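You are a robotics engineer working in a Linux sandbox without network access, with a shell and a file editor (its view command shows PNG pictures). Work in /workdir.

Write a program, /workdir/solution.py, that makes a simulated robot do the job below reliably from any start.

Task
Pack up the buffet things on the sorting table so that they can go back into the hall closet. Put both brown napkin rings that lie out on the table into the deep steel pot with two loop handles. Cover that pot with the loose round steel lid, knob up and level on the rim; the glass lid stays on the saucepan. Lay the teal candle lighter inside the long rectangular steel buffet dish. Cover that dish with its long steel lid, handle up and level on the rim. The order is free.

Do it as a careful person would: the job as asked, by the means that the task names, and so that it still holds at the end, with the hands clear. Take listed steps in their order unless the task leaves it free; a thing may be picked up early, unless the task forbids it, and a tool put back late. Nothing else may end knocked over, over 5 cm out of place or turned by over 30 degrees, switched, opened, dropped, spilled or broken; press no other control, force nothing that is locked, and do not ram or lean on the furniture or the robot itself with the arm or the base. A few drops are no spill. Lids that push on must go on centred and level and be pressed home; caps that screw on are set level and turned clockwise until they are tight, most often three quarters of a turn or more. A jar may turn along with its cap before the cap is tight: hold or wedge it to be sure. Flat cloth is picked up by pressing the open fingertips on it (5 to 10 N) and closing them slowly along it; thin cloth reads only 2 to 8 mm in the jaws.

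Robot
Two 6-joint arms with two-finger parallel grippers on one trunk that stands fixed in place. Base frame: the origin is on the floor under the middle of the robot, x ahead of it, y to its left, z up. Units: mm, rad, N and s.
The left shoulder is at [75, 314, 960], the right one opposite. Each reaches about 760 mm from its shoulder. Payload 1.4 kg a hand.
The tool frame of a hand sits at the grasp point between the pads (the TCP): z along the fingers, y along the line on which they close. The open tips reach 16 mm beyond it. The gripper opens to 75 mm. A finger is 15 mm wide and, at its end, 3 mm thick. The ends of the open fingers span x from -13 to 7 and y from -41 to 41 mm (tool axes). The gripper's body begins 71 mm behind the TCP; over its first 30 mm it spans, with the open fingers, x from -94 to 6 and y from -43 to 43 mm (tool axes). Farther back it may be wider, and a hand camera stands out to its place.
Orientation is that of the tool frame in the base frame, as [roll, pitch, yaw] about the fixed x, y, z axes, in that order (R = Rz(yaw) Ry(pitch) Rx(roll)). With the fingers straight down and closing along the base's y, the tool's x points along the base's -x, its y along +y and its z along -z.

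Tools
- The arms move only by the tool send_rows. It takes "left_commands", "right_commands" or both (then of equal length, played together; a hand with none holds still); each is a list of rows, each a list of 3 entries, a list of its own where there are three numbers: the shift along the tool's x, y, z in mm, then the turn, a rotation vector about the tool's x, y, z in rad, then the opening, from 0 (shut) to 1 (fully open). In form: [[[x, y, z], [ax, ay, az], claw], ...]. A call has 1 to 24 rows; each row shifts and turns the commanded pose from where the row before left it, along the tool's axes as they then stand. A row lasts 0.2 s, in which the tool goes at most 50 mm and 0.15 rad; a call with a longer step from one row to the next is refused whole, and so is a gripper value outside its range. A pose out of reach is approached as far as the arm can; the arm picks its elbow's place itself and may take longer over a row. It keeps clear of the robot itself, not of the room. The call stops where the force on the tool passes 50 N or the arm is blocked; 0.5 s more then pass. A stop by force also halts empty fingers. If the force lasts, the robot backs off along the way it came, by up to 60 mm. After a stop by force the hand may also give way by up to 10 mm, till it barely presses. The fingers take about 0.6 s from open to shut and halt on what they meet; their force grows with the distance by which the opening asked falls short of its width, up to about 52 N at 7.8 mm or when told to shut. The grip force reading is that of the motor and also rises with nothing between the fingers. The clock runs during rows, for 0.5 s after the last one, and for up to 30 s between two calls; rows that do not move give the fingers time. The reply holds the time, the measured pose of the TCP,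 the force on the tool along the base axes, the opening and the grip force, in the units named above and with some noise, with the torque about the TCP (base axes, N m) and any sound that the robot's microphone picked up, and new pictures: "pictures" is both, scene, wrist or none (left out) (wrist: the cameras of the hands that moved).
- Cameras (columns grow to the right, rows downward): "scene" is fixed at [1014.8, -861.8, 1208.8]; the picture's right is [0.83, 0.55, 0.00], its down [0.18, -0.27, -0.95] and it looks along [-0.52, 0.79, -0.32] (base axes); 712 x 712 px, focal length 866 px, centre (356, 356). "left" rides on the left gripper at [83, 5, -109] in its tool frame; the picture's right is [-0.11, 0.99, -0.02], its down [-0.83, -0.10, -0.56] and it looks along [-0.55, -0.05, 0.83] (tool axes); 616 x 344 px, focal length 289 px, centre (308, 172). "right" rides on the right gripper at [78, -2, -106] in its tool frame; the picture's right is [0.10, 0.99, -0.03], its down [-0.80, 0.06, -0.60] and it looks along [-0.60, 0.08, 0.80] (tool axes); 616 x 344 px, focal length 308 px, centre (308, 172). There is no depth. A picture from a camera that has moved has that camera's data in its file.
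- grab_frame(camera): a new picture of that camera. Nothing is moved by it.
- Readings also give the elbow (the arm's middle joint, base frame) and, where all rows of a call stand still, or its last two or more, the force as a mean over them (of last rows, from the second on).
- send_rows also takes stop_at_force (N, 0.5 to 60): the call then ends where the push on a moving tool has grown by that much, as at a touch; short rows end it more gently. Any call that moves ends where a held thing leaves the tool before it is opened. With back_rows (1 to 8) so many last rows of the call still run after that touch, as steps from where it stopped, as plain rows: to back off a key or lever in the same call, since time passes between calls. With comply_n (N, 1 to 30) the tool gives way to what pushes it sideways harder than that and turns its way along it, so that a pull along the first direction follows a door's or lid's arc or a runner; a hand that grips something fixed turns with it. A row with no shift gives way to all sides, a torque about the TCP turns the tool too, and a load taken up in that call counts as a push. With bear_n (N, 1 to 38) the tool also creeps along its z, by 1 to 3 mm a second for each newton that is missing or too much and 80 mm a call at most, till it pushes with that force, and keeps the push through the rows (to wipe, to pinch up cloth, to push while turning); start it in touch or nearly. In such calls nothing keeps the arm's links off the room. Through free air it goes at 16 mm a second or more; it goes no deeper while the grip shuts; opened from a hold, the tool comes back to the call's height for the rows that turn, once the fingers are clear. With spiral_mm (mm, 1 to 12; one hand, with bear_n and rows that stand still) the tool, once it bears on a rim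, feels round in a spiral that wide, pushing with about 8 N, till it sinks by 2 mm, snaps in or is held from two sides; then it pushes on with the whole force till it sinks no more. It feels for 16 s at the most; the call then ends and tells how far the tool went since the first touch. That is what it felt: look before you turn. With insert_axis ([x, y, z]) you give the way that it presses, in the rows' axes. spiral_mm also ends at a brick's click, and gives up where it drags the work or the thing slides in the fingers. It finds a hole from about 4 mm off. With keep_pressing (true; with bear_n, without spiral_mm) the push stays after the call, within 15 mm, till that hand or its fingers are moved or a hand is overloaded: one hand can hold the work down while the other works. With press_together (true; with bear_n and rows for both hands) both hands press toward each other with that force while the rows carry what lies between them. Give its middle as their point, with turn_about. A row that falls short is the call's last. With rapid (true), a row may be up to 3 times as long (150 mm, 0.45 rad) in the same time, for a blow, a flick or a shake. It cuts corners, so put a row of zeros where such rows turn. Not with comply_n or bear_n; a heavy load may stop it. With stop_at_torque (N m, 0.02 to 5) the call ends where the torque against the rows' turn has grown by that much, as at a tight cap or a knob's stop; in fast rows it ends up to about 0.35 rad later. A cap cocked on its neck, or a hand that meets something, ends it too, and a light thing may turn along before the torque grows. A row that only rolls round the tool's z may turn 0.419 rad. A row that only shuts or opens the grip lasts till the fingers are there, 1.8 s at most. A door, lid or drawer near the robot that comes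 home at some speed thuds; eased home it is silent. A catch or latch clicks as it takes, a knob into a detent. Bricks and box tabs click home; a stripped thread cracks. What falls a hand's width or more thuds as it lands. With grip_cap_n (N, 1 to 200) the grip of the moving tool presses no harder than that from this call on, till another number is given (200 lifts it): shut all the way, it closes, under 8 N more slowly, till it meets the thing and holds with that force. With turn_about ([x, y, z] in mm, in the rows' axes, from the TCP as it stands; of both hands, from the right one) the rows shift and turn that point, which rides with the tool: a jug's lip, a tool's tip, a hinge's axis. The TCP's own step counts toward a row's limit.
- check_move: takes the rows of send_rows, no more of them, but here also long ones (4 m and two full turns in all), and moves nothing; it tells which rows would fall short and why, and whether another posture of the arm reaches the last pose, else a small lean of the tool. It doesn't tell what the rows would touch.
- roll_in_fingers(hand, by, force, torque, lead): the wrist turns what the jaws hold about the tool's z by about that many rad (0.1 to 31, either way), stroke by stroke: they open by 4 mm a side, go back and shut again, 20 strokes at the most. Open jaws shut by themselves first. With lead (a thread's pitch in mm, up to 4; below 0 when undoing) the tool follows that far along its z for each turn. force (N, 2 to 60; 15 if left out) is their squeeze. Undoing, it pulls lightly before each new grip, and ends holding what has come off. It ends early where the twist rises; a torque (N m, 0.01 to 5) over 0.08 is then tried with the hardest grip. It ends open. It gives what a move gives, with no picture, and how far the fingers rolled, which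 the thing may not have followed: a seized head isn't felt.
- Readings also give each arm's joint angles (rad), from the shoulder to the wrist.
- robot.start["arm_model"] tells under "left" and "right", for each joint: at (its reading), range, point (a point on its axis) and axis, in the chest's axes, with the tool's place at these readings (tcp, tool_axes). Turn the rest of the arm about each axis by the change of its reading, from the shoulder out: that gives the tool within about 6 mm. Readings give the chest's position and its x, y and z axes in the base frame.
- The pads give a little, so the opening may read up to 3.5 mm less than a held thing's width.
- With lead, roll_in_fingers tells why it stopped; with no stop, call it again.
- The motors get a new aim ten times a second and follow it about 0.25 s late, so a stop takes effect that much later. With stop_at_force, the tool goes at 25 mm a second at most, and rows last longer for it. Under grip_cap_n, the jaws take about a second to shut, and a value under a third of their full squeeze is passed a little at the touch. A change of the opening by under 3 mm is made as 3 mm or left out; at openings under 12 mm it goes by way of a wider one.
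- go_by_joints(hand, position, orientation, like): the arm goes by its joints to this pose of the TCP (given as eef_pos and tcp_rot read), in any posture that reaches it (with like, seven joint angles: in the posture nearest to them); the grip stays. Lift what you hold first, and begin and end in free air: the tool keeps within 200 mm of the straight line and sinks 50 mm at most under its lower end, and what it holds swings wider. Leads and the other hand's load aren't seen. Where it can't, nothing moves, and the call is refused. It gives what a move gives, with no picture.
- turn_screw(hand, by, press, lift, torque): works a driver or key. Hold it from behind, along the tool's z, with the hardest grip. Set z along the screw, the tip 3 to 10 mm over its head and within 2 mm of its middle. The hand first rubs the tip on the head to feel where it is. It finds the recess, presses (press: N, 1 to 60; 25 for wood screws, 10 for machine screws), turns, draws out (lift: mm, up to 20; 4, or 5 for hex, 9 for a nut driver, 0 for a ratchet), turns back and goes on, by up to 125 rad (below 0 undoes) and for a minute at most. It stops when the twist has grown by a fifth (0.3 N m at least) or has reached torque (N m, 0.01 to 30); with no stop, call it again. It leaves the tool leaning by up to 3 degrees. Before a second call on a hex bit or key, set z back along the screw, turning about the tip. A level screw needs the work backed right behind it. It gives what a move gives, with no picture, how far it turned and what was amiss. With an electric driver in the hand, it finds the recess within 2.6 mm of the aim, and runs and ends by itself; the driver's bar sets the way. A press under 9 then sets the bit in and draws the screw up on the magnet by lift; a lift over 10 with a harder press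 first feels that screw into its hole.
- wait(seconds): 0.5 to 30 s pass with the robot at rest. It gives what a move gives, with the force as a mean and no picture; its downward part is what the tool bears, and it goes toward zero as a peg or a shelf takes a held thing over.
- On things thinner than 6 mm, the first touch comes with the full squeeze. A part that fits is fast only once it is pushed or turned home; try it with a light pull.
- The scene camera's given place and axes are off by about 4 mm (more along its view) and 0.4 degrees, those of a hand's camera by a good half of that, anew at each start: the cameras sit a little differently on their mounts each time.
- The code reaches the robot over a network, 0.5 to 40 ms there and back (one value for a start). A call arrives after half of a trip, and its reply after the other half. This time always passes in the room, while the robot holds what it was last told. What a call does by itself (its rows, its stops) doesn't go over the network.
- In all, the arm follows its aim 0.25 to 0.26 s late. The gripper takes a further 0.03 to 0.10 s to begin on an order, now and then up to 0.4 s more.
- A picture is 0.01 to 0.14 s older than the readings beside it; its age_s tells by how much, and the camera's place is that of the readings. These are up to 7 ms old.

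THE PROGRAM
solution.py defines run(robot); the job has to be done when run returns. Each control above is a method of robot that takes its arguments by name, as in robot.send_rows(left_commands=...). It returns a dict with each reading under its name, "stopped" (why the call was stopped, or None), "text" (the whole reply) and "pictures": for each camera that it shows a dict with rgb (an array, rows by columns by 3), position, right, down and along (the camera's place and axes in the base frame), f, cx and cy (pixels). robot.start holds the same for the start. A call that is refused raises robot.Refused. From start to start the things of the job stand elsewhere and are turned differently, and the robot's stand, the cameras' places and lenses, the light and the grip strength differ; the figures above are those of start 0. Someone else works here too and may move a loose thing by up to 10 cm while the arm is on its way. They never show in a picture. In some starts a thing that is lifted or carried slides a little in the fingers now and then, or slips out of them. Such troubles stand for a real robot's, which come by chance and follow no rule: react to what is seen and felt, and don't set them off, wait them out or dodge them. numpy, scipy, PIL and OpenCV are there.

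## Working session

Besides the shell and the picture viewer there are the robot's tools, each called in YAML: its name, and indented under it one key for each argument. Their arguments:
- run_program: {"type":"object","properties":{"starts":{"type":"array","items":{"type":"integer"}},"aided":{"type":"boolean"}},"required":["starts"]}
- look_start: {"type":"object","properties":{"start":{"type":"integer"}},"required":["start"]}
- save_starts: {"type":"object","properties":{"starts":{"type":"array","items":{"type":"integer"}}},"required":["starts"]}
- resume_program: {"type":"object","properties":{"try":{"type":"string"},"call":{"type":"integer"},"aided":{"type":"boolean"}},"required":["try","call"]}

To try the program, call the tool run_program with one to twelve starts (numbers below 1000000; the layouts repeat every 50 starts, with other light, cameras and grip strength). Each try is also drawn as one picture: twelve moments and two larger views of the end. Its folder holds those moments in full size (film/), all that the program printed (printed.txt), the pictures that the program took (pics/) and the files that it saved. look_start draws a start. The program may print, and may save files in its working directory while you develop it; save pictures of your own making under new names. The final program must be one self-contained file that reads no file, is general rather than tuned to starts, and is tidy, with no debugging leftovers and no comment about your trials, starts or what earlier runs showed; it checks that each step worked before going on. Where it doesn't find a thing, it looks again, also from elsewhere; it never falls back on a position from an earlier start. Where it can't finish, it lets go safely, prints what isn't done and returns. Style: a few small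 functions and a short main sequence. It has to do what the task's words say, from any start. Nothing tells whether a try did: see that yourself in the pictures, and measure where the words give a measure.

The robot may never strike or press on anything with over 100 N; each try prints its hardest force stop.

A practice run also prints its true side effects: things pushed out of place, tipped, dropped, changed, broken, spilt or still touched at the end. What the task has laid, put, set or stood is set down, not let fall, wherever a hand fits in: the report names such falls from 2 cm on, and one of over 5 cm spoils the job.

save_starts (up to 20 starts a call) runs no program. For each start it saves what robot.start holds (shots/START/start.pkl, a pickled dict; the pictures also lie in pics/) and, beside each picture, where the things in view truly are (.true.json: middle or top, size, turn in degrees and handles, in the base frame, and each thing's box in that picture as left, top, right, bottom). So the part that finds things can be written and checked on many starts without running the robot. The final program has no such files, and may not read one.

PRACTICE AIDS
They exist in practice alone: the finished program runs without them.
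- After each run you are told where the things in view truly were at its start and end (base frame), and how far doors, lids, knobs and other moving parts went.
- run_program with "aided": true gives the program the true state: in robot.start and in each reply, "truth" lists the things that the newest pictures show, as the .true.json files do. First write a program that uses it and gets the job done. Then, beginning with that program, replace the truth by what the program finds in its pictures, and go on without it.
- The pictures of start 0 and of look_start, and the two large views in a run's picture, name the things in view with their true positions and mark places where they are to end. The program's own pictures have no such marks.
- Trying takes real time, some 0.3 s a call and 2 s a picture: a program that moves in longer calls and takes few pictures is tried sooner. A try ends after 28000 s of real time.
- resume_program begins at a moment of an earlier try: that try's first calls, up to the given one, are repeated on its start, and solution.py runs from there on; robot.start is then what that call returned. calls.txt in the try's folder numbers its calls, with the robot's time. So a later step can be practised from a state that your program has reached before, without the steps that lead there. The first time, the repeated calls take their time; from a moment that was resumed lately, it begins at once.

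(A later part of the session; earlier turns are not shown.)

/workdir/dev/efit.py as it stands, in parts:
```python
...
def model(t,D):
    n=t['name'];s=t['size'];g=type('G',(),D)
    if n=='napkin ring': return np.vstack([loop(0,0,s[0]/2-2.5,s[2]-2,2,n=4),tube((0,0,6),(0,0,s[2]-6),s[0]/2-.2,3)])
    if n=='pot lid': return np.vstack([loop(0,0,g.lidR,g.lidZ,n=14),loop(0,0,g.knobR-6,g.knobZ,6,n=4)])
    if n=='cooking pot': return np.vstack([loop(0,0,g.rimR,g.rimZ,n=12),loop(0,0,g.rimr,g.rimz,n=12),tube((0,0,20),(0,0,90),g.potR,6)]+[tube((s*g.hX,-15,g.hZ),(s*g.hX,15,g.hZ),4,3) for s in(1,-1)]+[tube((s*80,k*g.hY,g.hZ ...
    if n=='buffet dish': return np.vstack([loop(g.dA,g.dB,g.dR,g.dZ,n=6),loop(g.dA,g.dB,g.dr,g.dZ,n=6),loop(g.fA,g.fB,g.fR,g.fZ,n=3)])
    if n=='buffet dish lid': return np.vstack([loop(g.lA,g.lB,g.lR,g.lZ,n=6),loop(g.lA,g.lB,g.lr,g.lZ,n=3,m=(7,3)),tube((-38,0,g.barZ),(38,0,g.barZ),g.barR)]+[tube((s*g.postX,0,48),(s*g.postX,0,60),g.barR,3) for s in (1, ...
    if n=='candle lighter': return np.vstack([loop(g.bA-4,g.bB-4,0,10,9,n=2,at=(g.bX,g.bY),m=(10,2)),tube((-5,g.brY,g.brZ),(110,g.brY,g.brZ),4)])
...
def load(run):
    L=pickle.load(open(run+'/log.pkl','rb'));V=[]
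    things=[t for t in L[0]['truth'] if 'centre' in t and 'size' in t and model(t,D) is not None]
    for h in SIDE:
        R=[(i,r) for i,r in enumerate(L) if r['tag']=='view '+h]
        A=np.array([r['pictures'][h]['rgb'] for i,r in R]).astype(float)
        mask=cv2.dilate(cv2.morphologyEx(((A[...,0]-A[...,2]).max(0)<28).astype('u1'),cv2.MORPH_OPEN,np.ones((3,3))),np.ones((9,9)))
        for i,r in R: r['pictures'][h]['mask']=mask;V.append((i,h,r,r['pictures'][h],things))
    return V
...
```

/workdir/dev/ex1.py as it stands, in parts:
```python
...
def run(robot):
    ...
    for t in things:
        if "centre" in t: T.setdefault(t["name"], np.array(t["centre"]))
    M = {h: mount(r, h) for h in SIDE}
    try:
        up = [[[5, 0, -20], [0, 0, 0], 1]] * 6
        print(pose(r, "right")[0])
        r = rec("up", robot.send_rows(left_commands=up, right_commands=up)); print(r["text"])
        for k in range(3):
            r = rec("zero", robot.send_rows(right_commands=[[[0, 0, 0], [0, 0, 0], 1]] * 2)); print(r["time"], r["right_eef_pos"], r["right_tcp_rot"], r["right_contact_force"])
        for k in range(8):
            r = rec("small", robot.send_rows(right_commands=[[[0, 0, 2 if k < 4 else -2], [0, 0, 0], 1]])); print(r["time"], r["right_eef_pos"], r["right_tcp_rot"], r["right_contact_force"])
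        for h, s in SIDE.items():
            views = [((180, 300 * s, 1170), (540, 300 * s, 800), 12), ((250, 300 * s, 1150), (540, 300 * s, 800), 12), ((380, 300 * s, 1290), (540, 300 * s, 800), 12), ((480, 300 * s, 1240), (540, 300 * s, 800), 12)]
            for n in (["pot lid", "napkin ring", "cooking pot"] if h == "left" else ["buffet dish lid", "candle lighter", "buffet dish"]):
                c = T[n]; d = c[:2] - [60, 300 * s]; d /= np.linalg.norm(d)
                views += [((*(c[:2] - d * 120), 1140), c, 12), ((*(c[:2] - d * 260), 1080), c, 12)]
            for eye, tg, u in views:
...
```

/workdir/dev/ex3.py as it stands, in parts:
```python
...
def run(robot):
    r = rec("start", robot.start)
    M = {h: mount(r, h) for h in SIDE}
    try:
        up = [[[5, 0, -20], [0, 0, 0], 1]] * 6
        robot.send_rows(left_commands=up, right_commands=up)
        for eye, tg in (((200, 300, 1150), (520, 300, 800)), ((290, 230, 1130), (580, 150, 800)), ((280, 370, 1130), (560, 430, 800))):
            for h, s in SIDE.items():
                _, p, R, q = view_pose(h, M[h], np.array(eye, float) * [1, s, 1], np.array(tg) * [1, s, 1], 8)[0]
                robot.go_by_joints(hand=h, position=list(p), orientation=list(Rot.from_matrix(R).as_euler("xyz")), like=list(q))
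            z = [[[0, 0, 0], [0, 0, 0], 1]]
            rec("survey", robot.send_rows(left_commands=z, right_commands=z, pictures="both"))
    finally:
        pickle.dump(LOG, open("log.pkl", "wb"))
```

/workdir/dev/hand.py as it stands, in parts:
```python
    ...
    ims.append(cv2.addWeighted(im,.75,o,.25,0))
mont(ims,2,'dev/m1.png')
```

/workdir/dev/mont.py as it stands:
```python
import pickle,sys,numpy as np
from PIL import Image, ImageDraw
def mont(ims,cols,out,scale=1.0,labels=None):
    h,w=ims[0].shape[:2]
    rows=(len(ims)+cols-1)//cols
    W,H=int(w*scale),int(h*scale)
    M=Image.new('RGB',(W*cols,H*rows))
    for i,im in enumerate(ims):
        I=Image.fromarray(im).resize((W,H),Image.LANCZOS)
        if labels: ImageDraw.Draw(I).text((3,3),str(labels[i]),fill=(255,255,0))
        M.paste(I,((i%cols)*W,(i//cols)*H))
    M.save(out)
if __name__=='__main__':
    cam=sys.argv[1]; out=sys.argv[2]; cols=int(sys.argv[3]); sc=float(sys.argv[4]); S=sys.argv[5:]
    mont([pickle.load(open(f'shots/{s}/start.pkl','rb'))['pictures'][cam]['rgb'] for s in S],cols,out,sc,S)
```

```bash
cd /workdir; mkdir -p src; cat > src/p1.py <<'E'
"""Packs the buffet things: rings into the pot, lighter into the dish, a lid on each.

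The things are found by matching their outlines in the pictures. One Kalman filter holds their
poses together with the errors of the joints and cameras. Grips and paths are searched for reach
and clearance, and every step is checked by sight. Units: mm and rad; poses are 4x4 matrices.
"""
from dataclasses import dataclass

import cv2
import numpy as np
from numpy.linalg import inv, norm
from scipy.spatial.transform import Rotation

DEG = np.pi / 180
RNG = np.random.default_rng(0)


# ---------------------------------------------------------------- geometry

def rigid(x=0, y=0, z=0, rx=0, ry=0, rz=0):
    """The pose with this shift and rotation vector; arrays give a stack of poses."""
    v = np.stack(np.broadcast_arrays(x, y, z, rx, ry, rz), -1).astype(float)
    pose = np.zeros(v.shape[:-1] + (4, 4))
    turn = Rotation.from_rotvec(v[..., 3:].reshape(-1, 3)).as_matrix()
    pose[..., :3, :3] = turn.reshape(v.shape[:-1] + (3, 3))
    pose[..., :3, 3], pose[..., 3, 3] = v[..., :3], 1
    return pose


def between(a, b):
    """Shift and rotation vector that lead from pose a to pose b, in the axes of a."""
    step = inv(a) @ b
    return np.r_[step[:3, 3], Rotation.from_matrix(step[:3, :3]).as_rotvec()]


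def turned(pose, vectors):
    return vectors @ np.swapaxes(pose[..., :3, :3], -1, -2)


def placed(pose, points):
    return turned(pose, points) + pose[..., None, :3, 3]


def unit(v):
    return v / (np.sqrt((v * v).sum(-1, keepdims=True)) + 1e-9)


def heading(pose):
    return np.arctan2(pose[..., 1, 0], pose[..., 0, 0])


def grid(xs, ys, zs):
    return np.stack(np.meshgrid(xs, ys, zs), -1).reshape(-1, 3).astype(float)


# ---------------------------------------------------------------- the robot's build

SIDE = {"left": 1, "right": -1}
ROOT = {hand: np.array([60.0, 300.0 * side, 960.0]) for hand, side in SIDE.items()}
FLANGE_TO_TOOL = rigid(ry=np.pi) @ rigid(44, 0, 166.3)
UPPER_ARM, FOREARM, FOREARM_BEND = 264, np.hypot(245, 60), np.arctan2(60, 245)
JOINT_RANGE = np.array([[-2.5, -1.53, 0.03, -1.53, -1.53, -2.05], [2.5, 2.05, 3.05, 1.53, 1.53, 2.05]])
OPEN = 75.0


def tool_pose(joints):
    swing, shoulder, elbow, pitch, tilt, roll = joints
    links = rigid([0, 20, 0, 245, 0, 0], 0, [0, 0, UPPER_ARM, 60, -74, 0], [0, 0, 0, 0, tilt, 0],
                  [0, shoulder, elbow - np.pi / 2, pitch - np.pi / 2, 0, 0], [swing, 0, 0, 0, 0, roll])
    return np.linalg.multi_dot([*links, FLANGE_TO_TOOL])


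def forward(hand, joints):
    return rigid(*ROOT[hand]) @ tool_pose(joints)


def inverse(hand, pose):
    """Joint angles for tool poses, and how much reach is to spare (about mm, below 0 if none)."""
    flange = pose @ inv(FLANGE_TO_TOOL)
    x, y, z = np.moveaxis(flange[..., :3, 3] - ROOT[hand], -1, 0)
    swing = np.arctan2(y, x)
    m = rigid(rz=-swing) @ flange
    pitch, tilt = np.arctan2(m[..., 0, 2], m[..., 2, 2]), -np.arcsin(m[..., 1, 2].clip(-1, 1))
    roll = np.arctan2(m[..., 1, 0], m[..., 1, 1])
    out, up = np.hypot(x, y) - 20 + 74 * np.sin(pitch), z + 74 * np.cos(pitch)
    span = np.hypot(out, up)
    fold = np.arccos(((span ** 2 - UPPER_ARM ** 2 - FOREARM ** 2) / (2 * UPPER_ARM * FOREARM)).clip(-1, 1))
    shoulder = np.arctan2(out, up) - np.arctan2(FOREARM * np.sin(fold), UPPER_ARM + FOREARM * np.cos(fold))
    elbow = fold + FOREARM_BEND
    joints = np.stack([swing, shoulder, elbow, pitch + np.pi - shoulder - elbow, tilt, roll], -1)
    to_stop = np.minimum(joints - JOINT_RANGE[0], JOINT_RANGE[1] - joints).min(-1)
    return joints, np.minimum(UPPER_ARM + FOREARM - span, 100 * (to_stop - 0.05))


def hand_parts(opening):
    """Points on the convex parts of a hand, in its tool frame: fingers, body, wrist and camera."""
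    sections = [(16, -5, 3), (6, -15, 5), (-8, -28, 8), (-20, -41, 13), (-33, -57, 21),
                (-46, -92, 27), (-66, -92, 27)]
    fingers = [np.vstack([grid(np.linspace(front, 7, 3), side * (opening / 2 + np.array([0, thick])), z)
                          for z, front, thick in sections]) for side in (1, -1)]
    body = grid(np.linspace(-94, 6, 5), [-43, 0, 43], [-62, -82])
    wrist = grid([-74, -44, -14], [-30, 30], [-82, -260])
    camera = np.vstack([grid(np.arange(10, 80, 8), 0, -113), grid([78, 90, 102], [-20, 20], [-105, -130])])
    return fingers + [body, wrist, camera]


# ---------------------------------------------------------------- the things' shapes

def loop(a, b, r, z, n, bulge=0, at=(0, 0)):
    """Edge points (place, direction, bulge) at distance r round a level rectangle of half sides a, b."""
    angles = np.linspace(0, np.pi / 2, 9) + np.arange(4)[:, None] * np.pi / 2
    corners = np.array([[a, b], [-a, b], [-a, -b], [a, -b]])[:, None]
    line = (corners + r * np.stack([np.cos(angles), np.sin(angles)], -1)).reshape(-1, 2)
    way = np.r_[0, np.cumsum(norm(np.roll(line, -1, 0) - line, axis=1))]
    x, y, angle = (np.interp((np.arange(n) + 0.5) / n * way[-1], way, v) for v in
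                   (np.r_[line[:, 0], line[0, 0]], np.r_[line[:, 1], line[0, 1]], np.r_[angles.ravel(), 2 * np.pi]))
    return np.stack(np.broadcast_arrays(x + at[0], y + at[1], z, -np.sin(angle), np.cos(angle), 0, bulge), -1)


def rod(start, end, radius, n):
    """Edge points on both flanks of a cylinder."""
    along = unit(np.subtract(end, start))
    return np.array([[*p, *(sign * along), radius] for sign in (1, -1) for p in np.linspace(start, end, n)])


@dataclass
class Shape:
    """A kind of thing, in a frame at the middle of its foot."""
    edges: np.ndarray   # see loop and rod
    face: np.ndarray    # points that show its colour
    colour: str
    solids: list        # (x, y, a, b, inner r, outer r, top): upright walls round rectangles
    size_doubt: float = 0.005


FULL = -99
RING = Shape(
    np.vstack([loop(0, 0, 22.5, 27, 16), loop(0, 0, 22, 0.5, 16), rod((0, 0, 6), (0, 0, 22), 23.2, 3)]),
    np.vstack([loop(0, 0, 19, 23, 8), loop(0, 0, 19, 10, 8)])[:, :3], "brown",
    [(0, 0, 0, 0, 19, 23.5, 28)], 0.05)
POT = Shape(
    np.vstack([loop(0, 0, 83, 121, 36), loop(0, 0, 75.5, 121.5, 36), rod((0, 0, 20), (0, 0, 95), 76, 5)]
              + [rod((s * 108, -15, 108), (s * 108, 15, 108), 4, 3) for s in (1, -1)]
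              + [rod((s * 86, y, 108), (s * 98, y, 108), 4, 2) for s in (1, -1) for y in (28.5, -28.5)]),
    loop(0, 0, 62, 121, 16)[:, :3], "steel",
    [(0, 0, 0, 0, 74, 82, 122), (0, 0, 0, 0, FULL, 74, 3)] + [(s * 96, 0, 12, 28, FULL, 5, 112) for s in (1, -1)])
POT_LID = Shape(
    np.vstack([loop(0, 0, 83, 4.7, 48), loop(0, 0, 10.5, 45, 14, bulge=6)]),
    loop(0, 0, 70, 8, 16)[:, :3], "steel",
    [(0, 0, 0, 0, FULL, 83, 6), (0, 0, 0, 0, FULL, 50, 14), (0, 0, 0, 0, FULL, 16.5, 52)])
DISH = Shape(
    np.vstack([loop(117.5, 43.2, 45, 64, 64), loop(117.5, 43.2, 31.5, 64, 48), loop(119.7, 44.8, 18.5, 2, 32)]),
    loop(117, 43, 25, 64, 16)[:, :3], "steel",
    [(0, 0, 117.5, 43, 29, 45, 64), (0, 0, 117.5, 43, 22, 30, 30), (0, 0, 117.5, 43, FULL, 22, 3)])
DISH_LID = Shape(
    np.vstack([loop(117, 42.7, 45.5, 1, 72), rod((-38, 0, 70), (38, 0, 70), 4.5, 6)]
              + [rod((x, 0, 48), (x, 0, 60), 4.5, 2) for x in (50, -50)]),
    loop(117, 43, 28, 10, 16)[:, :3], "steel",
    [(0, 0, 117, 43, FULL, 45, 2), (0, 0, 117, 43, FULL, 28, 22), (0, 0, 117, 43, FULL, 12, 42),
     (0, 0, 50, 0, FULL, 5, 75)])
LIGHTER = Shape(
    np.vstack([loop(42, 3, 0.5, 10, 28, bulge=9), rod((60, 3, 9), (174, 3, 9), 4, 8)]),
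    grid([-38, -28, -18, -8, 2, 12], [-3, 3], 16), "teal",
    [(0, 0, 47, 8, FULL, 4, 20), (115, 3, 60, 0, FULL, 4, 13), (25, -26, 22, 10, FULL, 3, 13)])
SHAPES = {"pot": POT, "pot lid": POT_LID, "ring 1": RING, "ring 2": RING,
          "dish": DISH, "dish lid": DISH_LID, "lighter": LIGHTER}


def distance(shape, points):
    """How far points (in the shape's frame) lie outside it; below 0 inside."""
    px, py, pz = np.moveaxis(points, -1, 0)
    gaps = []
    for x, y, a, b, inner, outer, top in shape.solids:
        r = np.hypot((abs(px - x) - a).clip(0), (abs(py - y) - b).clip(0))
        gaps.append(np.maximum.reduce([inner - r, r - outer, pz - top, -pz - 3]))
    return np.minimum.reduce(gaps)
E
cat > src/p2.py <<'E'


# ---------------------------------------------------------------- matching shapes in a picture

class Picture:
    """A picture made ready for matching. Poses here are in the camera's frame."""
    DIRECTIONS = 12

    def __init__(self, camera, data):
        self.camera, self.f = camera, data["f"]
        self.centre = np.array([data["cx"], data["cy"]])
        self.pose = np.eye(4)
        self.pose[:3] = np.column_stack([data[key] for key in ("right", "down", "along", "position")])
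        self.rgb = cv2.GaussianBlur(np.asarray(data["rgb"], np.float32), (0, 0), 0.8)
        self.size = np.array(self.rgb.shape[1::-1])
        self.tones = self.rgb @ np.float32([[0.33, 0.33, 0.33], [1.5, 0, -1.5], [2, -2, 0]]).T
        self.light = cv2.GaussianBlur(self.tones[..., 0], (0, 0), 3) + 20
        self.clear = np.pad(np.ones(self.size[::-1] - 6, np.uint8), 3)
        self.edges, self.colours = self.edge_maps(), self.colour_maps()

    def edge_maps(self):
        """Per direction, how surely an edge runs at a pixel: sharp, and spread for searching."""
        gx, gy = (cv2.Sobel(self.tones, -1, *d) / (8 * self.light[..., None]) for d in ((1, 0), (0, 1)))
        xx, xy, yy = ((a * b).sum(2) for a, b in ((gx, gx), (gx, gy), (gy, gy)))
        total = xx + yy + 1e-9
        strength = total / (total + 0.025 ** 2) * np.sqrt(total / cv2.dilate(total, np.ones((3, 3))))
        angles = np.arange(self.DIRECTIONS) * np.pi / self.DIRECTIONS
        sharp = [(strength * ((c * c * xx + 2 * c * s * xy + s * s * yy) / total) ** 4).astype(np.float32)
                 for c, s in zip(np.cos(angles), np.sin(angles))]
        return np.array(sharp), np.array([cv2.blur(cv2.dilate(m, np.ones((5, 5))), (5, 5)) for m in sharp])

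    def colour_maps(self):
        """How much each pixel looks like steel, a ring or the lighter, judged against the table's wood."""
        log = np.log(self.rgb + 4)
        tint = np.dstack([log.mean(2), log[..., 0] - log[..., 2], log[..., 0] - log[..., 1]])
        warm = tint[(tint[..., 1] > 0.2) & (tint[..., 1] < 1.3)]
        warmth = warm[:, 0] + np.log(warm[:, 1])
        self.tint = tint - (np.median(warm[warmth >= np.quantile(warmth, 0.6)], 0) if len(warm) else 0)
        bright, yellow, red = np.moveaxis(self.tint, 2, 0)
        return {"steel": np.interp(yellow, [-0.25, -0.08], [1, 0]) * (red > -0.5),
                "brown": np.interp(bright, [-0.6, -0.25], [1, 0]) * np.interp(red + 0.3 * yellow, [-0.1, 0.02], [0, 1]),
                "teal": np.interp(red, [-0.6, -0.35], [1, 0])}

    def pixels(self, points):
        return points[..., :2] / points[..., 2:].clip(1) * self.f + self.centre

    def cells(self, points):
        u = self.pixels(points).clip(0, self.size - 1).astype(int)
        return u[..., 1], u[..., 0]

    def cover(self, points):
        """Leaves out what lies behind a convex body."""
        if points[:, 2].min() > 20:
            outline = cv2.convexHull(self.pixels(points).astype(np.int32))
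            cv2.fillConvexPoly(self.clear, outline, 0)
            cv2.polylines(self.clear, [outline], True, 0, 7)

    def outline(self, edges, pose):
        """Where edge points appear, and the normals of the outline there."""
        points = placed(pose, edges[:, :3])
        normals = unit(np.cross(points, turned(pose, edges[:, 3:6])))
        return points + normals * edges[:, 6:], normals

    def likeness(self, shape, edges, poses, spread=0):
        """How well the picture bears out the shape at each pose, from 0 to 1."""
        points, normals = self.outline(edges, poses)
        bins = np.rint(np.arctan2(normals[..., 1], normals[..., 0]) / np.pi * self.DIRECTIONS).astype(int)
        on_edge, on_face = self.cells(points), self.cells(placed(poses, shape.face))
        score = 1
        for cells, found in ((on_edge, self.edges[spread][(bins % self.DIRECTIONS, *on_edge)]),
                             (on_face, 0.25 + 0.75 * self.colours[shape.colour][on_face])):
            seen = self.clear[cells]
            score = score * (found * seen).mean(-1) / (0.85 * seen.mean(-1) + 0.15)
        return score

    def edge_offsets(self, pixels, normals, reach):
        """How far along its normal the likeliest edge lies from each pixel, and whether there is one."""
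        steps = np.arange(-reach - 1, reach + 1.01, 0.25)
        at = (pixels[:, None] + normals[:, None] * steps[:, None] - 0.5).astype(np.float32)
        tones, light = (cv2.remap(m, at, None, cv2.INTER_LINEAR, borderMode=cv2.BORDER_REPLICATE)
                        for m in (self.tones, self.light))
        slope = norm(tones[:, 6:] - tones[:, :-6], axis=2) / light[:, 3:-3]
        inner, steps = slope[:, 1:-1], steps[4:-4]
        peaks = (inner >= slope[:, 2:]) & (inner > slope[:, :-2])
        worth = peaks * inner / (inner + 0.15) * np.exp(-(steps / reach) ** 2)
        return steps[worth.argmax(1)], worth.max(1) > 0.13

    def align(self, edges, expected, doubt, pose, reaches):
        """Draws a pose onto the picture's edges. Returns it with the information gained."""
        nudges, prior, information = rigid(*np.eye(6) * 1e-4), inv(doubt), np.zeros((6, 6))
        for reach in reaches:
            points, normals = self.outline(edges, pose)
            pixels, normals = self.pixels(points), unit(normals[:, :2])
            offsets, found = self.edge_offsets(pixels, normals, reach)
            weights = found * self.clear[self.cells(points)] / (1 + (3 * offsets / reach) ** 2) / 1.5
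            slopes = ((self.pixels(self.outline(edges, pose @ nudges)[0]) - pixels) * normals).sum(2) / 1e-4
            information = slopes * weights @ slopes.T
            pull = slopes * weights @ offsets - prior @ between(expected, pose)
            pose = pose @ rigid(*np.linalg.solve(information + prior, pull))
        return pose, information

    def candidates(self, shape, edges, poses, count):
        """Indices of the poses that fit best and differ from each other."""
        chunks = np.array_split(poses.astype(np.float32), len(poses) // 4000 + 1)
        scores = np.concatenate([self.likeness(shape, edges.astype(np.float32), c, 1) for c in chunks])
        order = np.argsort(-scores)[:60 * count]
        marks, chosen = self.pixels(placed(poses[order], edges[::5, :3])), []
        while len(order) and len(chosen) < count:
            chosen.append(order[0])
            apart = norm(marks - marks[0], axis=2).mean(1) > 3
            order, marks = order[apart], marks[apart]
        return chosen

    def match(self, shape, edges, expected, doubt):
        """The best fit near an expected pose: likeness, pose and information."""
        slips = RNG.standard_normal((2500, 6)) * RNG.uniform(0, 1.6, (2500, 1))
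        poses = expected @ rigid(*np.linalg.cholesky(doubt) @ slips.T)
        starts = [expected, *poses[self.candidates(shape, edges, poses, 5)]]
        fits = [self.align(edges, expected, doubt, start, (6, 4, 3, 2, 2)) for start in starts]
        return max(((self.likeness(shape, edges, fit[0]), *fit) for fit in fits), key=lambda fit: fit[0])


# ---------------------------------------------------------------- what the robot believes

JOINT_ERROR = np.array([1, 1.5, 1.5, 2, 2, 3.5]) * DEG
JOINT_PLAY = np.array([0.2, 0.25, 0.3, 0.4, 0.4, 0.5]) * DEG
CAMERA_ERROR = np.array([3, 3, 6, 0.4 * DEG, 0.4 * DEG, 0.4 * DEG])
MATCH_ERROR = np.array([0.4, 0.4, 0.4, 0.2 * DEG, 0.2 * DEG, 0.1 * DEG])
LYING = np.array([25, 25, 0.5, 0.1 * DEG, 0.1 * DEG, 8 * DEG])
SURE = 0.42


class World:
    """A Kalman filter over the things' poses, the table's height and the robot's own errors."""

    def __init__(self):
        spreads = {"table": [12], "scene camera": CAMERA_ERROR}
        for hand in SIDE:
            spreads |= {hand: JOINT_ERROR, hand + " play": JOINT_PLAY, hand + " camera": 0.55 * CAMERA_ERROR}
        for name, shape in SHAPES.items():
            spreads |= {name: LYING, name + " size": [shape.size_doubt]}
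        ends = np.cumsum([len(s) for s in spreads.values()])
        self.slot = {key: slice(end - len(s), end) for (key, s), end in zip(spreads.items(), ends)}
        self.state = np.zeros(ends[-1])
        self.doubt = np.diag(np.concatenate(list(spreads.values())) ** 2)
        self.things = {}    # name: (the table, hand or thing that carries it, pose on that)
        self.joints, self.opening = {}, {}

    def read(self, reply):
        """Takes the arms' readings; the farther a joint has gone, the less is known of its play."""
        for hand in SIDE:
            turn = Rotation.from_euler("xyz", reply[hand + "_tcp_rot"]).as_rotvec()
            joints = inverse(hand, rigid(*reply[hand + "_eef_pos"], *turn))[0]
            gone = norm(joints - self.joints.get(hand, joints))
            self.forget(hand + " play", JOINT_PLAY, keep=np.exp(-gone))
            self.joints[hand], self.opening[hand] = joints, reply[hand + "_opening"]

    def forget(self, key, spread, keep=0.0):
        slot = self.slot[key]
        self.state[slot] *= keep
        self.doubt[slot] *= keep
        self.doubt[:, slot] *= keep
        self.doubt[slot, slot] += (1 - keep ** 2) * np.diag(np.square(spread))

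    def put(self, name, carrier, pose, spread):
        """From now on the thing is thought to be at about this pose and to go with its carrier."""
        self.things[name] = carrier, inv(self.pose(carrier)) @ pose
        self.forget(name, spread)

    def pose(self, key, state=None):
        """The true pose of the table, a hand's tool or a thing."""
        state = self.state if state is None else state
        own = state[self.slot[key]]
        if key == "table":
            return rigid(z=800 + own[0])
        if key in SIDE:
            return forward(key, self.joints[key] + own + state[self.slot[key + " play"]])
        carrier, pose = self.things[key]
        return self.pose(carrier, state) @ pose @ rigid(*own)

    def camera(self, picture, state=None):
        state, pose = self.state if state is None else state, picture.pose
        if picture.camera in SIDE:
            pose = self.pose(picture.camera, state) @ inv(forward(picture.camera, self.joints[picture.camera])) @ pose
        return pose @ rigid(*state[self.slot[picture.camera + " camera"]])

    def apparent(self, picture, name, state):
        """The pose in the camera's frame at which the thing's nominal shape looks as the thing does."""
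        pose = inv(self.camera(picture, state)) @ self.pose(name, state)
        pose[:3, 3] /= 1 + state[self.slot[name + " size"]]
        return pose

    def predict(self, picture, name):
        """The apparent pose, its slopes by the state, and its covariance."""
        pose, slopes = self.apparent(picture, name, self.state), np.zeros((6, len(self.state)))
        involved = ("table", picture.camera, name, self.things[name][0])
        for i in np.r_[tuple(slot for key, slot in self.slot.items() if key.startswith(involved))]:
            nudged = self.state + 1e-4 * (np.arange(len(self.state)) == i)
            slopes[:, i] = between(pose, self.apparent(picture, name, nudged)) / 1e-4
        return pose, slopes, slopes @ self.doubt @ slopes.T + np.diag(MATCH_ERROR ** 2)

    def gap(self, points, but=()):
        """How far points lie from the known things."""
        gaps = np.full(points.shape[:-1], 40.0)
        for name in self.things.keys() - set(but):
            local = placed(inv(self.pose(name)), points)
            near = (abs(local) < abs(SHAPES[name].edges[:, :3]).max(0) + 45).all(-1)
            gaps[near] = np.minimum(gaps[near], distance(SHAPES[name], local[near]))
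        return gaps

    def picture(self, camera, data):
        """A picture with the hands left out."""
        picture = Picture(camera, data)
        for hand in SIDE:
            for part in hand_parts(self.opening[hand]):
                picture.cover(placed(inv(self.camera(picture)) @ self.pose(hand), part))
        return picture

    def unhidden(self, picture, name):
        """The thing's edge points that no thing hides."""
        edges = SHAPES[name].edges
        points = placed(self.pose(name), edges[:, :3])
        rays = unit(self.camera(picture)[:3, 3] - points)
        samples = points[:, None] + rays[:, None] * np.arange(4, 260, 4)[:, None]
        own = distance(SHAPES[name], placed(inv(self.pose(name)), samples)).min(1)
        return edges[(self.gap(samples, but=[name]).min(1) > 0) & ((own > 0) | (edges[:, 6] > 0))]

    def observe(self, picture, name):
        """Looks for a thing where it should be and learns from it. None if it is out of sight."""
        expected, slopes, doubt = self.predict(picture, name)
        edges = self.unhidden(picture, name)
        if picture.clear[picture.cells(placed(expected, edges[:, :3]))].sum() < 0.25 * len(SHAPES[name].edges):
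            return None
        likeness, pose, information = picture.match(SHAPES[name], edges, expected, doubt)
        step = between(expected, pose)
        surprise = step @ inv(doubt) @ step
        TRACE("observe", self, picture, name, edges, expected, pose, likeness, surprise)  #DEV
        if likeness < SURE or surprise > 25:
            return False
        gain = self.doubt @ slopes.T @ inv(doubt)
        self.state += gain @ step
        self.doubt -= gain @ (doubt - inv(inv(doubt) + information)) @ gain.T
        return True

    def discover(self, picture, name):
        """Searches all of the table within reach for a thing, and tells whether it is there."""
        shape, camera = SHAPES[name], self.camera(picture)
        self.things.pop(name, None)
        spots = placed(self.pose("table"), RNG.uniform([300, -750, 0], [820, 750, 0], (120000, 3)))
        pixels = picture.pixels(placed(inv(camera), spots))
        spots = spots[((pixels > 0) & (pixels < picture.size)).all(1) & (self.gap(spots + [0, 0, 1]) > 5)]
        if len(spots) < 100:
            return False
        lying = rigid(*spots.T, rz=RNG.uniform(-np.pi, np.pi, len(spots)))
        states = RNG.multivariate_normal(self.state, self.doubt, 60, method="eigh")
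        views = np.array([inv(self.camera(picture, s)) @ self.pose("table", s) @ inv(self.pose("table")) for s in states])
        finds = []
        for i in picture.candidates(shape, shape.edges[::2], views[np.arange(len(spots)) % 60] @ lying, 12):
            self.put(name, "table", lying[i], LYING)
            expected, _, doubt = self.predict(picture, name)
            edges = self.unhidden(picture, name)
            if len(edges) > 0.4 * len(shape.edges):
                likeness, pose, _ = picture.match(shape, edges, views[i % 60] @ lying[i], doubt)
                finds.append((likeness, camera @ pose))
        self.things.pop(name)
        likeness, pose = max(finds, key=lambda find: find[0], default=(0, None))
        TRACE("discover", self, picture, name, finds)  #DEV
        if likeness >= SURE:
            self.put(name, "table", rigid(*pose[:2, 3], spots[0, 2], rz=heading(pose)), LYING)
            if not self.observe(picture, name):
                self.things.pop(name)
        return name in self.things
E
cat > dev/tv.py <<'E'
import sys,pickle,glob,time
sys.path.insert(0,'/workdir/dev')
exec(open('/workdir/src/p1.py').read()+open('/workdir/src/p2.py').read())
from mont import mont
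np.set_printoptions(precision=2,suppress=True,linewidth=200)
NM={'cooking pot':'pot','pot lid':'pot lid','buffet dish':'dish','buffet dish lid':'dish lid','candle lighter':'lighter'}
def truth(r):
    T={};k=0
    for t in r.get('truth') or []:
        if 'centre' not in t: continue
        n=NM.get(t['name'])
        if t['name']=='napkin ring': k+=1;n=f'ring {k}'
        if n:
            P=rigid(*t['centre'][:2],t['foot_top_z'][0],rz=t['yaw']*DEG)
            T[n]=P@rigid(-63.3,13) if n=='lighter' else P
    return T
EV=[]
def TRACE(*a): EV.append(a)
def draw(im,pic,edges,pose,col):
    pts=pic.outline(edges,pose)[0]
    for u,ok in zip(pic.pixels(pts),pic.clear[pic.cells(pts)]):
        if ok: cv2.circle(im,tuple(np.int32((u-.5)*16)),18,col,-1,cv2.LINE_AA,4)
E
cat > dev/t1.py <<'E'
from tv import *
import collections
ST=collections.defaultdict(list);ims=[]
for run in sorted(glob.glob('runs/004_*')):
    L=pickle.load(open(run+'/log.pkl','rb'));T=truth(L[1]);W=World();t0=time.time();out=''
    for n in T: W.put(n,'table',rigid(z=800-T[n][2,3])@T[n],LYING*[.1,.1,1,1,1,.2])
    for r in L[1:]:
        W.read(r)
        for cam in('scene','left','right') if r is L[1] else ('left','right'):
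            pic=W.picture(cam,r['pictures'][cam]);im=r['pictures'][cam]['rgb'].copy();bad=0
            for n in SHAPES:
                EV.clear();o=W.observe(pic,n)
                if o is None: continue
                _,_,_,_,edges,exp,pose,lk,su=EV[-1];draw(im,pic,edges,pose,(0,255,0) if o else (255,0,0))
                c=pic.cells(placed(pose,SHAPES[n].face));ok=pic.clear[c]>0
                if ok.any(): ST[n[:4] if n.startswith('ring') else n,cam=='scene'].append(np.r_[lk,su,np.median(pic.tint[c][ok],0)])
                if not o: out+=f' {cam[0]}:{n}:{lk:.2f}/{su:.0f}';bad=1
            if bad and cam!='scene': im[pic.clear==0]//=2;ims.append(im)
    print(run[-2:],round(time.time()-t0),'table %.1f'%(W.pose('table')[2,3]-T['pot'][2,3]),W.state[W.slot['left']]/DEG,out)
for k,v in sorted(ST.items()): print(k,len(v),*[np.quantile(np.array(v)[:,j],[.03,.2,.5,.97]) for j in range(5)])
mont(ims[:12],3,'dev/m1.png')
E
python3 dev/t1.py
```

```text
52 2 table 1.4 [ 0.14  0.15 -0.74  0.7   0.46  3.27]  r:dish:0.37/0 r:dish lid:0.36/2 r:lighter:0.04/21 l:pot:0.42/1 r:lighter:0.00/1
53 2 table -1.8 [-1.32 -0.34  0.38 -0.39  3.88  1.92]  r:lighter:0.00/0
54 2 table -1.2 [-0.1   0.44  0.2   0.74  0.11  1.05]  l:pot:0.20/0
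55 2 table 1.0 [ 0.59  1.71 -0.97  3.75 -0.83 -1.02]  r:ring 2:0.37/1 r:dish lid:0.42/6 r:dish lid:0.36/2
57 2 table -3.4 [ 0.41  0.02  1.23 -0.48 -0.84  2.35]  l:pot:0.38/1
59 2 table -0.1 [-0.01 -0.72  0.21  0.34  0.13 -0.5 ]  l:dish:0.41/1 l:pot:0.34/1
61 2 table -0.7 [-0.13 -0.62  0.24  0.08 -0.18 -1.2 ]  r:ring 2:0.32/4 r:dish lid:0.22/2 r:lighter:0.37/0 l:pot:0.41/2
63 2 table 0.4 [-0.48  1.5  -0.1   1.98 -0.42 -3.31]  l:pot:0.41/3 l:ring 2:0.42/0
64 2 table 5.9 [ 0.77 -1.65 -0.29 -0.51 -2.26  0.78]  l:pot:0.35/0 r:dish lid:0.40/3
66 2 table 1.6 [ 0.23 -0.94 -0.31  0.45  0.59  2.43]  r:dish lid:0.40/1 r:lighter:0.39/0
67 2 table 9.6 [-0.13 -0.92 -0.96  0.05  0.23 -0.91]  s:dish lid:0.41/0 l:pot:0.34/0 r:dish lid:0.38/3
68 2 table -2.5 [ 0.36 -0.54  1.18 -1.27 -1.25 -0.09] 
('dish', False) 55 [0.44 0.57 0.64 0.73] [0.27 0.78 1.98 8.41] [-0.44 -0.35 -0.26  0.06] [-0.47 -0.41 -0.35 -0.27] [-0.19 -0.17 -0.15 -0.1 ]
('dish', True) 12 [0.49 0.58 0.69 0.77] [0.12 0.27 0.5  1.43] [-0.65 -0.51 -0.35  0.1 ] [-0.45 -0.37 -0.34 -0.22] [-0.18 -0.16 -0.13 -0.1 ]
('dish lid', False) 37 [0.36 0.43 0.52 0.7 ] [0.11 0.48 1.27 6.37] [-0.39 -0.33 -0.29 -0.14] [-0.38 -0.28 -0.22 -0.12] [-0.14 -0.11 -0.09 -0.05]
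('dish lid', True) 12 [0.41 0.47 0.58 0.67] [0.19 0.26 0.38 0.82] [-0.46 -0.42 -0.38 -0.32] [-0.3  -0.28 -0.24 -0.16] [-0.13 -0.11 -0.09 -0.06]
('lighter', False) 35 [0.37 0.66 0.76 0.84] [0.06 0.14 0.49 5.28] [-0.99 -0.65 -0.34 -0.18] [-1.24 -1.14 -1.06 -0.67] [-0.94 -0.78 -0.74 -0.4 ]
('lighter', True) 1 [0.49 0.49 0.49 0.49] [0.11 0.11 0.11 0.11] [-0.28 -0.28 -0.28 -0.28] [-1. -1. -1. -1.] [-0.69 -0.69 -0.69 -0.69]
('pot', False) 53 [0.34 0.44 0.51 0.63] [0.21 0.92 1.73 6.69] [-1.2  -0.88 -0.81 -0.6 ] [-0.51 -0.43 -0.39 -0.28] [-0.2  -0.18 -0.16 -0.1 ]
('pot', True) 12 [0.47 0.55 0.61 0.63] [1.21 1.59 2.21 4.34] [-1.03 -0.97 -0.86 -0.79] [-0.46 -0.42 -0.35 -0.25] [-0.19 -0.17 -0.15 -0.12]
('pot lid', False) 38 [0.59 0.69 0.76 0.84] [0.14 0.53 1.17 4.73] [-0.29 -0.21 -0.14  0.17] [-0.48 -0.42 -0.36 -0.24] [-0.2  -0.16 -0.14 -0.09]
('pot lid', True) 12 [0.59 0.71 0.76 0.87] [0.22 0.26 0.51 1.59] [-0.45 -0.44 -0.37 -0.09] [-0.32 -0.3  -0.26 -0.19] [-0.13 -0.12 -0.1  -0.08]
('ring', False) 70 [0.42 0.53 0.63 0.73] [0.04 0.16 0.42 3.92] [-1.11 -0.89 -0.81 -0.66] [-0.05  0.06  0.1   0.26] [0.05 0.1  0.13 0.2 ]
('ring', True) 24 [0.52 0.58 0.62 0.76] [0.03 0.1  0.29 2.96] [-0.99 -0.79 -0.74 -0.64] [0.09 0.11 0.21 0.34] [0.14 0.14 0.15 0.21]
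```

View /workdir/dev/m1.png

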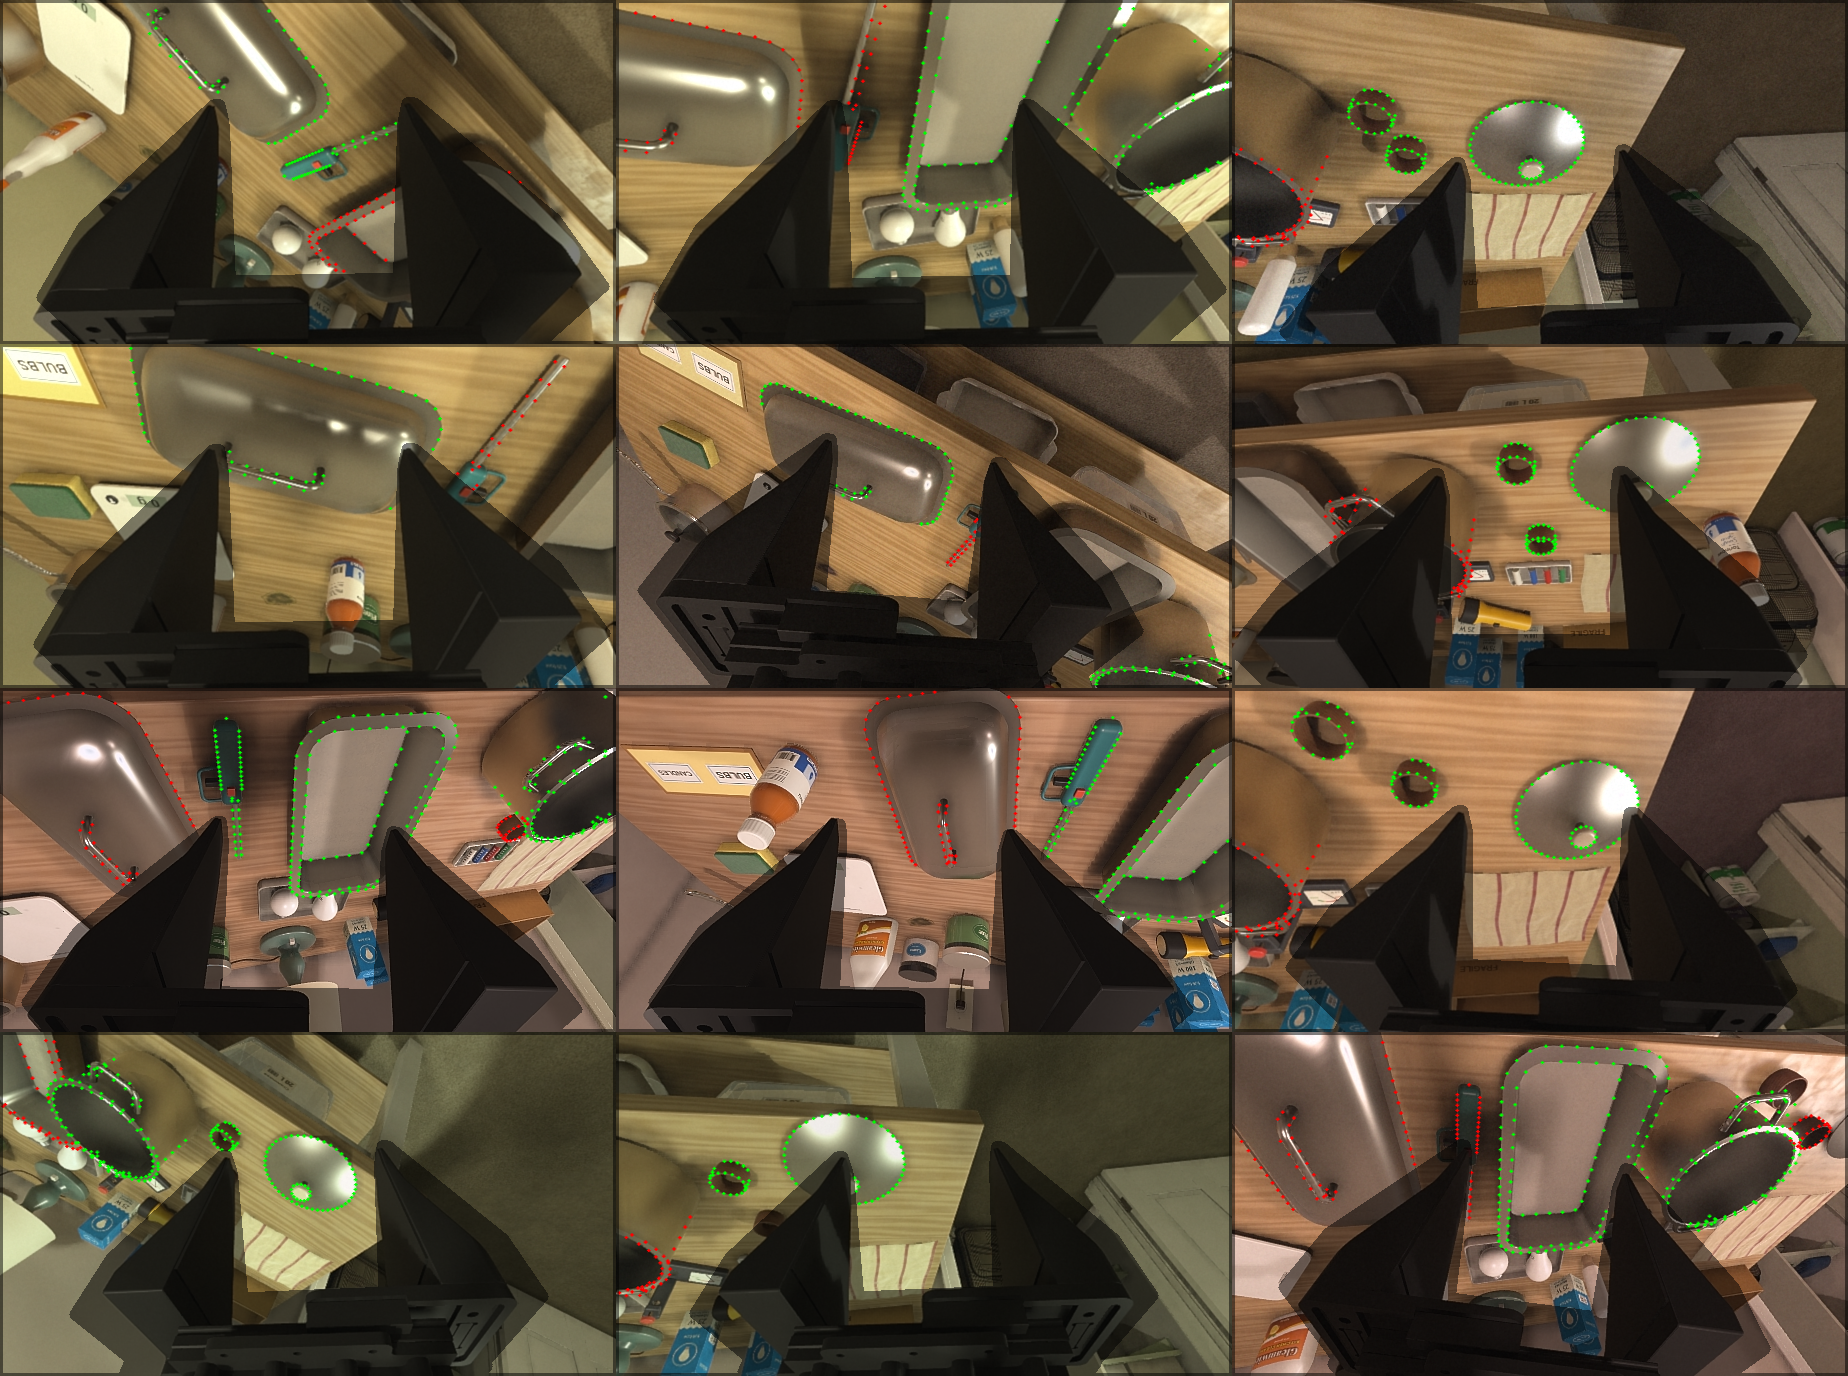

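```bash
cd /workdir; python3 - <<'E'
s=open('src/p1.py').read()
s=s.replace('loop(117, 43, 28, 10, 16)[:, :3], "steel"','loop(100, 30, 10, 42, 16)[:, :3], "steel"')
open('src/p1.py','w').write(s)
s=open('src/p2.py').read()
s=s.replace('np.interp(yellow, [-0.25, -0.08], [1, 0])','np.interp(yellow, [-0.2, -0.06], [1, 0])').replace('0.025 ** 2','0.018 ** 2')
open('src/p2.py','w').write(s)
E
cat > dev/t2.py <<'E'
from tv import *
import collections
ST=collections.defaultdict(list);ims=[];lab=[]
JOB={'left':['pot lid','pot','ring 1','ring 2'],'right':['dish','dish lid','lighter']}
for run in sorted(glob.glob('runs/004_*')):
    L=pickle.load(open(run+'/log.pkl','rb'));T=truth(L[1]);t0=time.time();out=''
    for k,r in enumerate(L[1:]):
        W=World();W.read(r)
        for cam in('left','right'):
            pic=W.picture(cam,r['pictures'][cam]);im=r['pictures'][cam]['rgb'].copy();bad=0
            for n in JOB[cam]:
                EV.clear();C=W.camera(pic);o=W.discover(pic,n)
                F=[e for e in EV if e[0]=='discover'][0][4]
                ts=[T[m] for m in T if m==n or m[:4]==n[:4]=='ring']
                good=lambda P:any(norm(P[:2,3]-t[:2,3])<55 and (n[:4]=='ring' or n=='pot lid' or abs(np.sin((heading(P)-heading(t))/(2 if n=='lighter' else 1)))<.2) for t in ts)
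                tr=max([f[0] for f in F if good(f[1])],default=0);fa=max([f[0] for f in F if not good(f[1])],default=0)
                ST[n].append((tr,fa))
                if o and not good(W.pose(n)): out+=f' WRONG{k}:{n}:{tr:.2f}/{fa:.2f}';bad=1
                if not o and k==0: out+=f' miss:{n}:{tr:.2f}';bad=1
                if F: draw(im,pic,SHAPES[n].edges,inv(C)@max(F,key=lambda f:f[0])[1],(0,255,0) if o else (255,0,0))
            if bad: ims.append(im);lab.append(run[-2:]+' %d'%k)
    print(run[-2:],round(time.time()-t0),out,flush=True)
for k,v in sorted(ST.items()): v=np.array(v);print(k,len(v),'true',np.quantile(v[:,0],[.1,.2,.35,.5,.9]),'false',np.sort(v[:,1])[-6:])
mont(ims[:12],3,'dev/m1.png',1,lab)
E
python3 dev/t2.py
```

```text
52 13  WRONG0:dish:0.37/0.48 miss:dish lid:0.66 WRONG0:lighter:0.76/0.75
53 13  miss:dish:0.00 miss:lighter:0.13 WRONG2:pot:0.48/0.48
54 13  miss:pot:0.00
55 14 
57 14 
59 14  WRONG1:dish lid:0.00/0.50
61 15  WRONG1:dish lid:0.41/0.45
63 15  WRONG1:dish:0.00/0.54 WRONG1:dish lid:0.00/0.51 WRONG1:lighter:0.76/0.78
64 13 
66 14  WRONG0:pot:0.57/0.67
67 14  miss:pot:0.40 miss:dish:0.00 WRONG1:pot lid:0.00/0.51 WRONG1:ring 1:0.63/0.00 WRONG2:pot:0.00/0.55
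68 13  miss:pot:0.00
dish 36 true [0.   0.52 0.62 0.65 0.74] false [0.52 0.53 0.53 0.53 0.54 0.59]
dish lid 36 true [0.   0.49 0.66 0.72 0.76] false [0.45 0.45 0.49 0.5  0.51 0.54]
lighter 36 true [0.44 0.67 0.76 0.79 0.85] false [0.69 0.71 0.71 0.74 0.75 0.78]
pot 36 true [0.   0.   0.44 0.51 0.6 ] false [0.56 0.56 0.57 0.57 0.59 0.67]
pot lid 36 true [0.72 0.74 0.78 0.81 0.87] false [0.5  0.51 0.51 0.52 0.52 0.61]
ring 1 36 true [0.64 0.68 0.69 0.72 0.77] false [0.   0.   0.   0.   0.   0.26]
ring 2 36 true [0.65 0.67 0.7  0.71 0.77] false [0. 0. 0. 0. 0. 0.]
```

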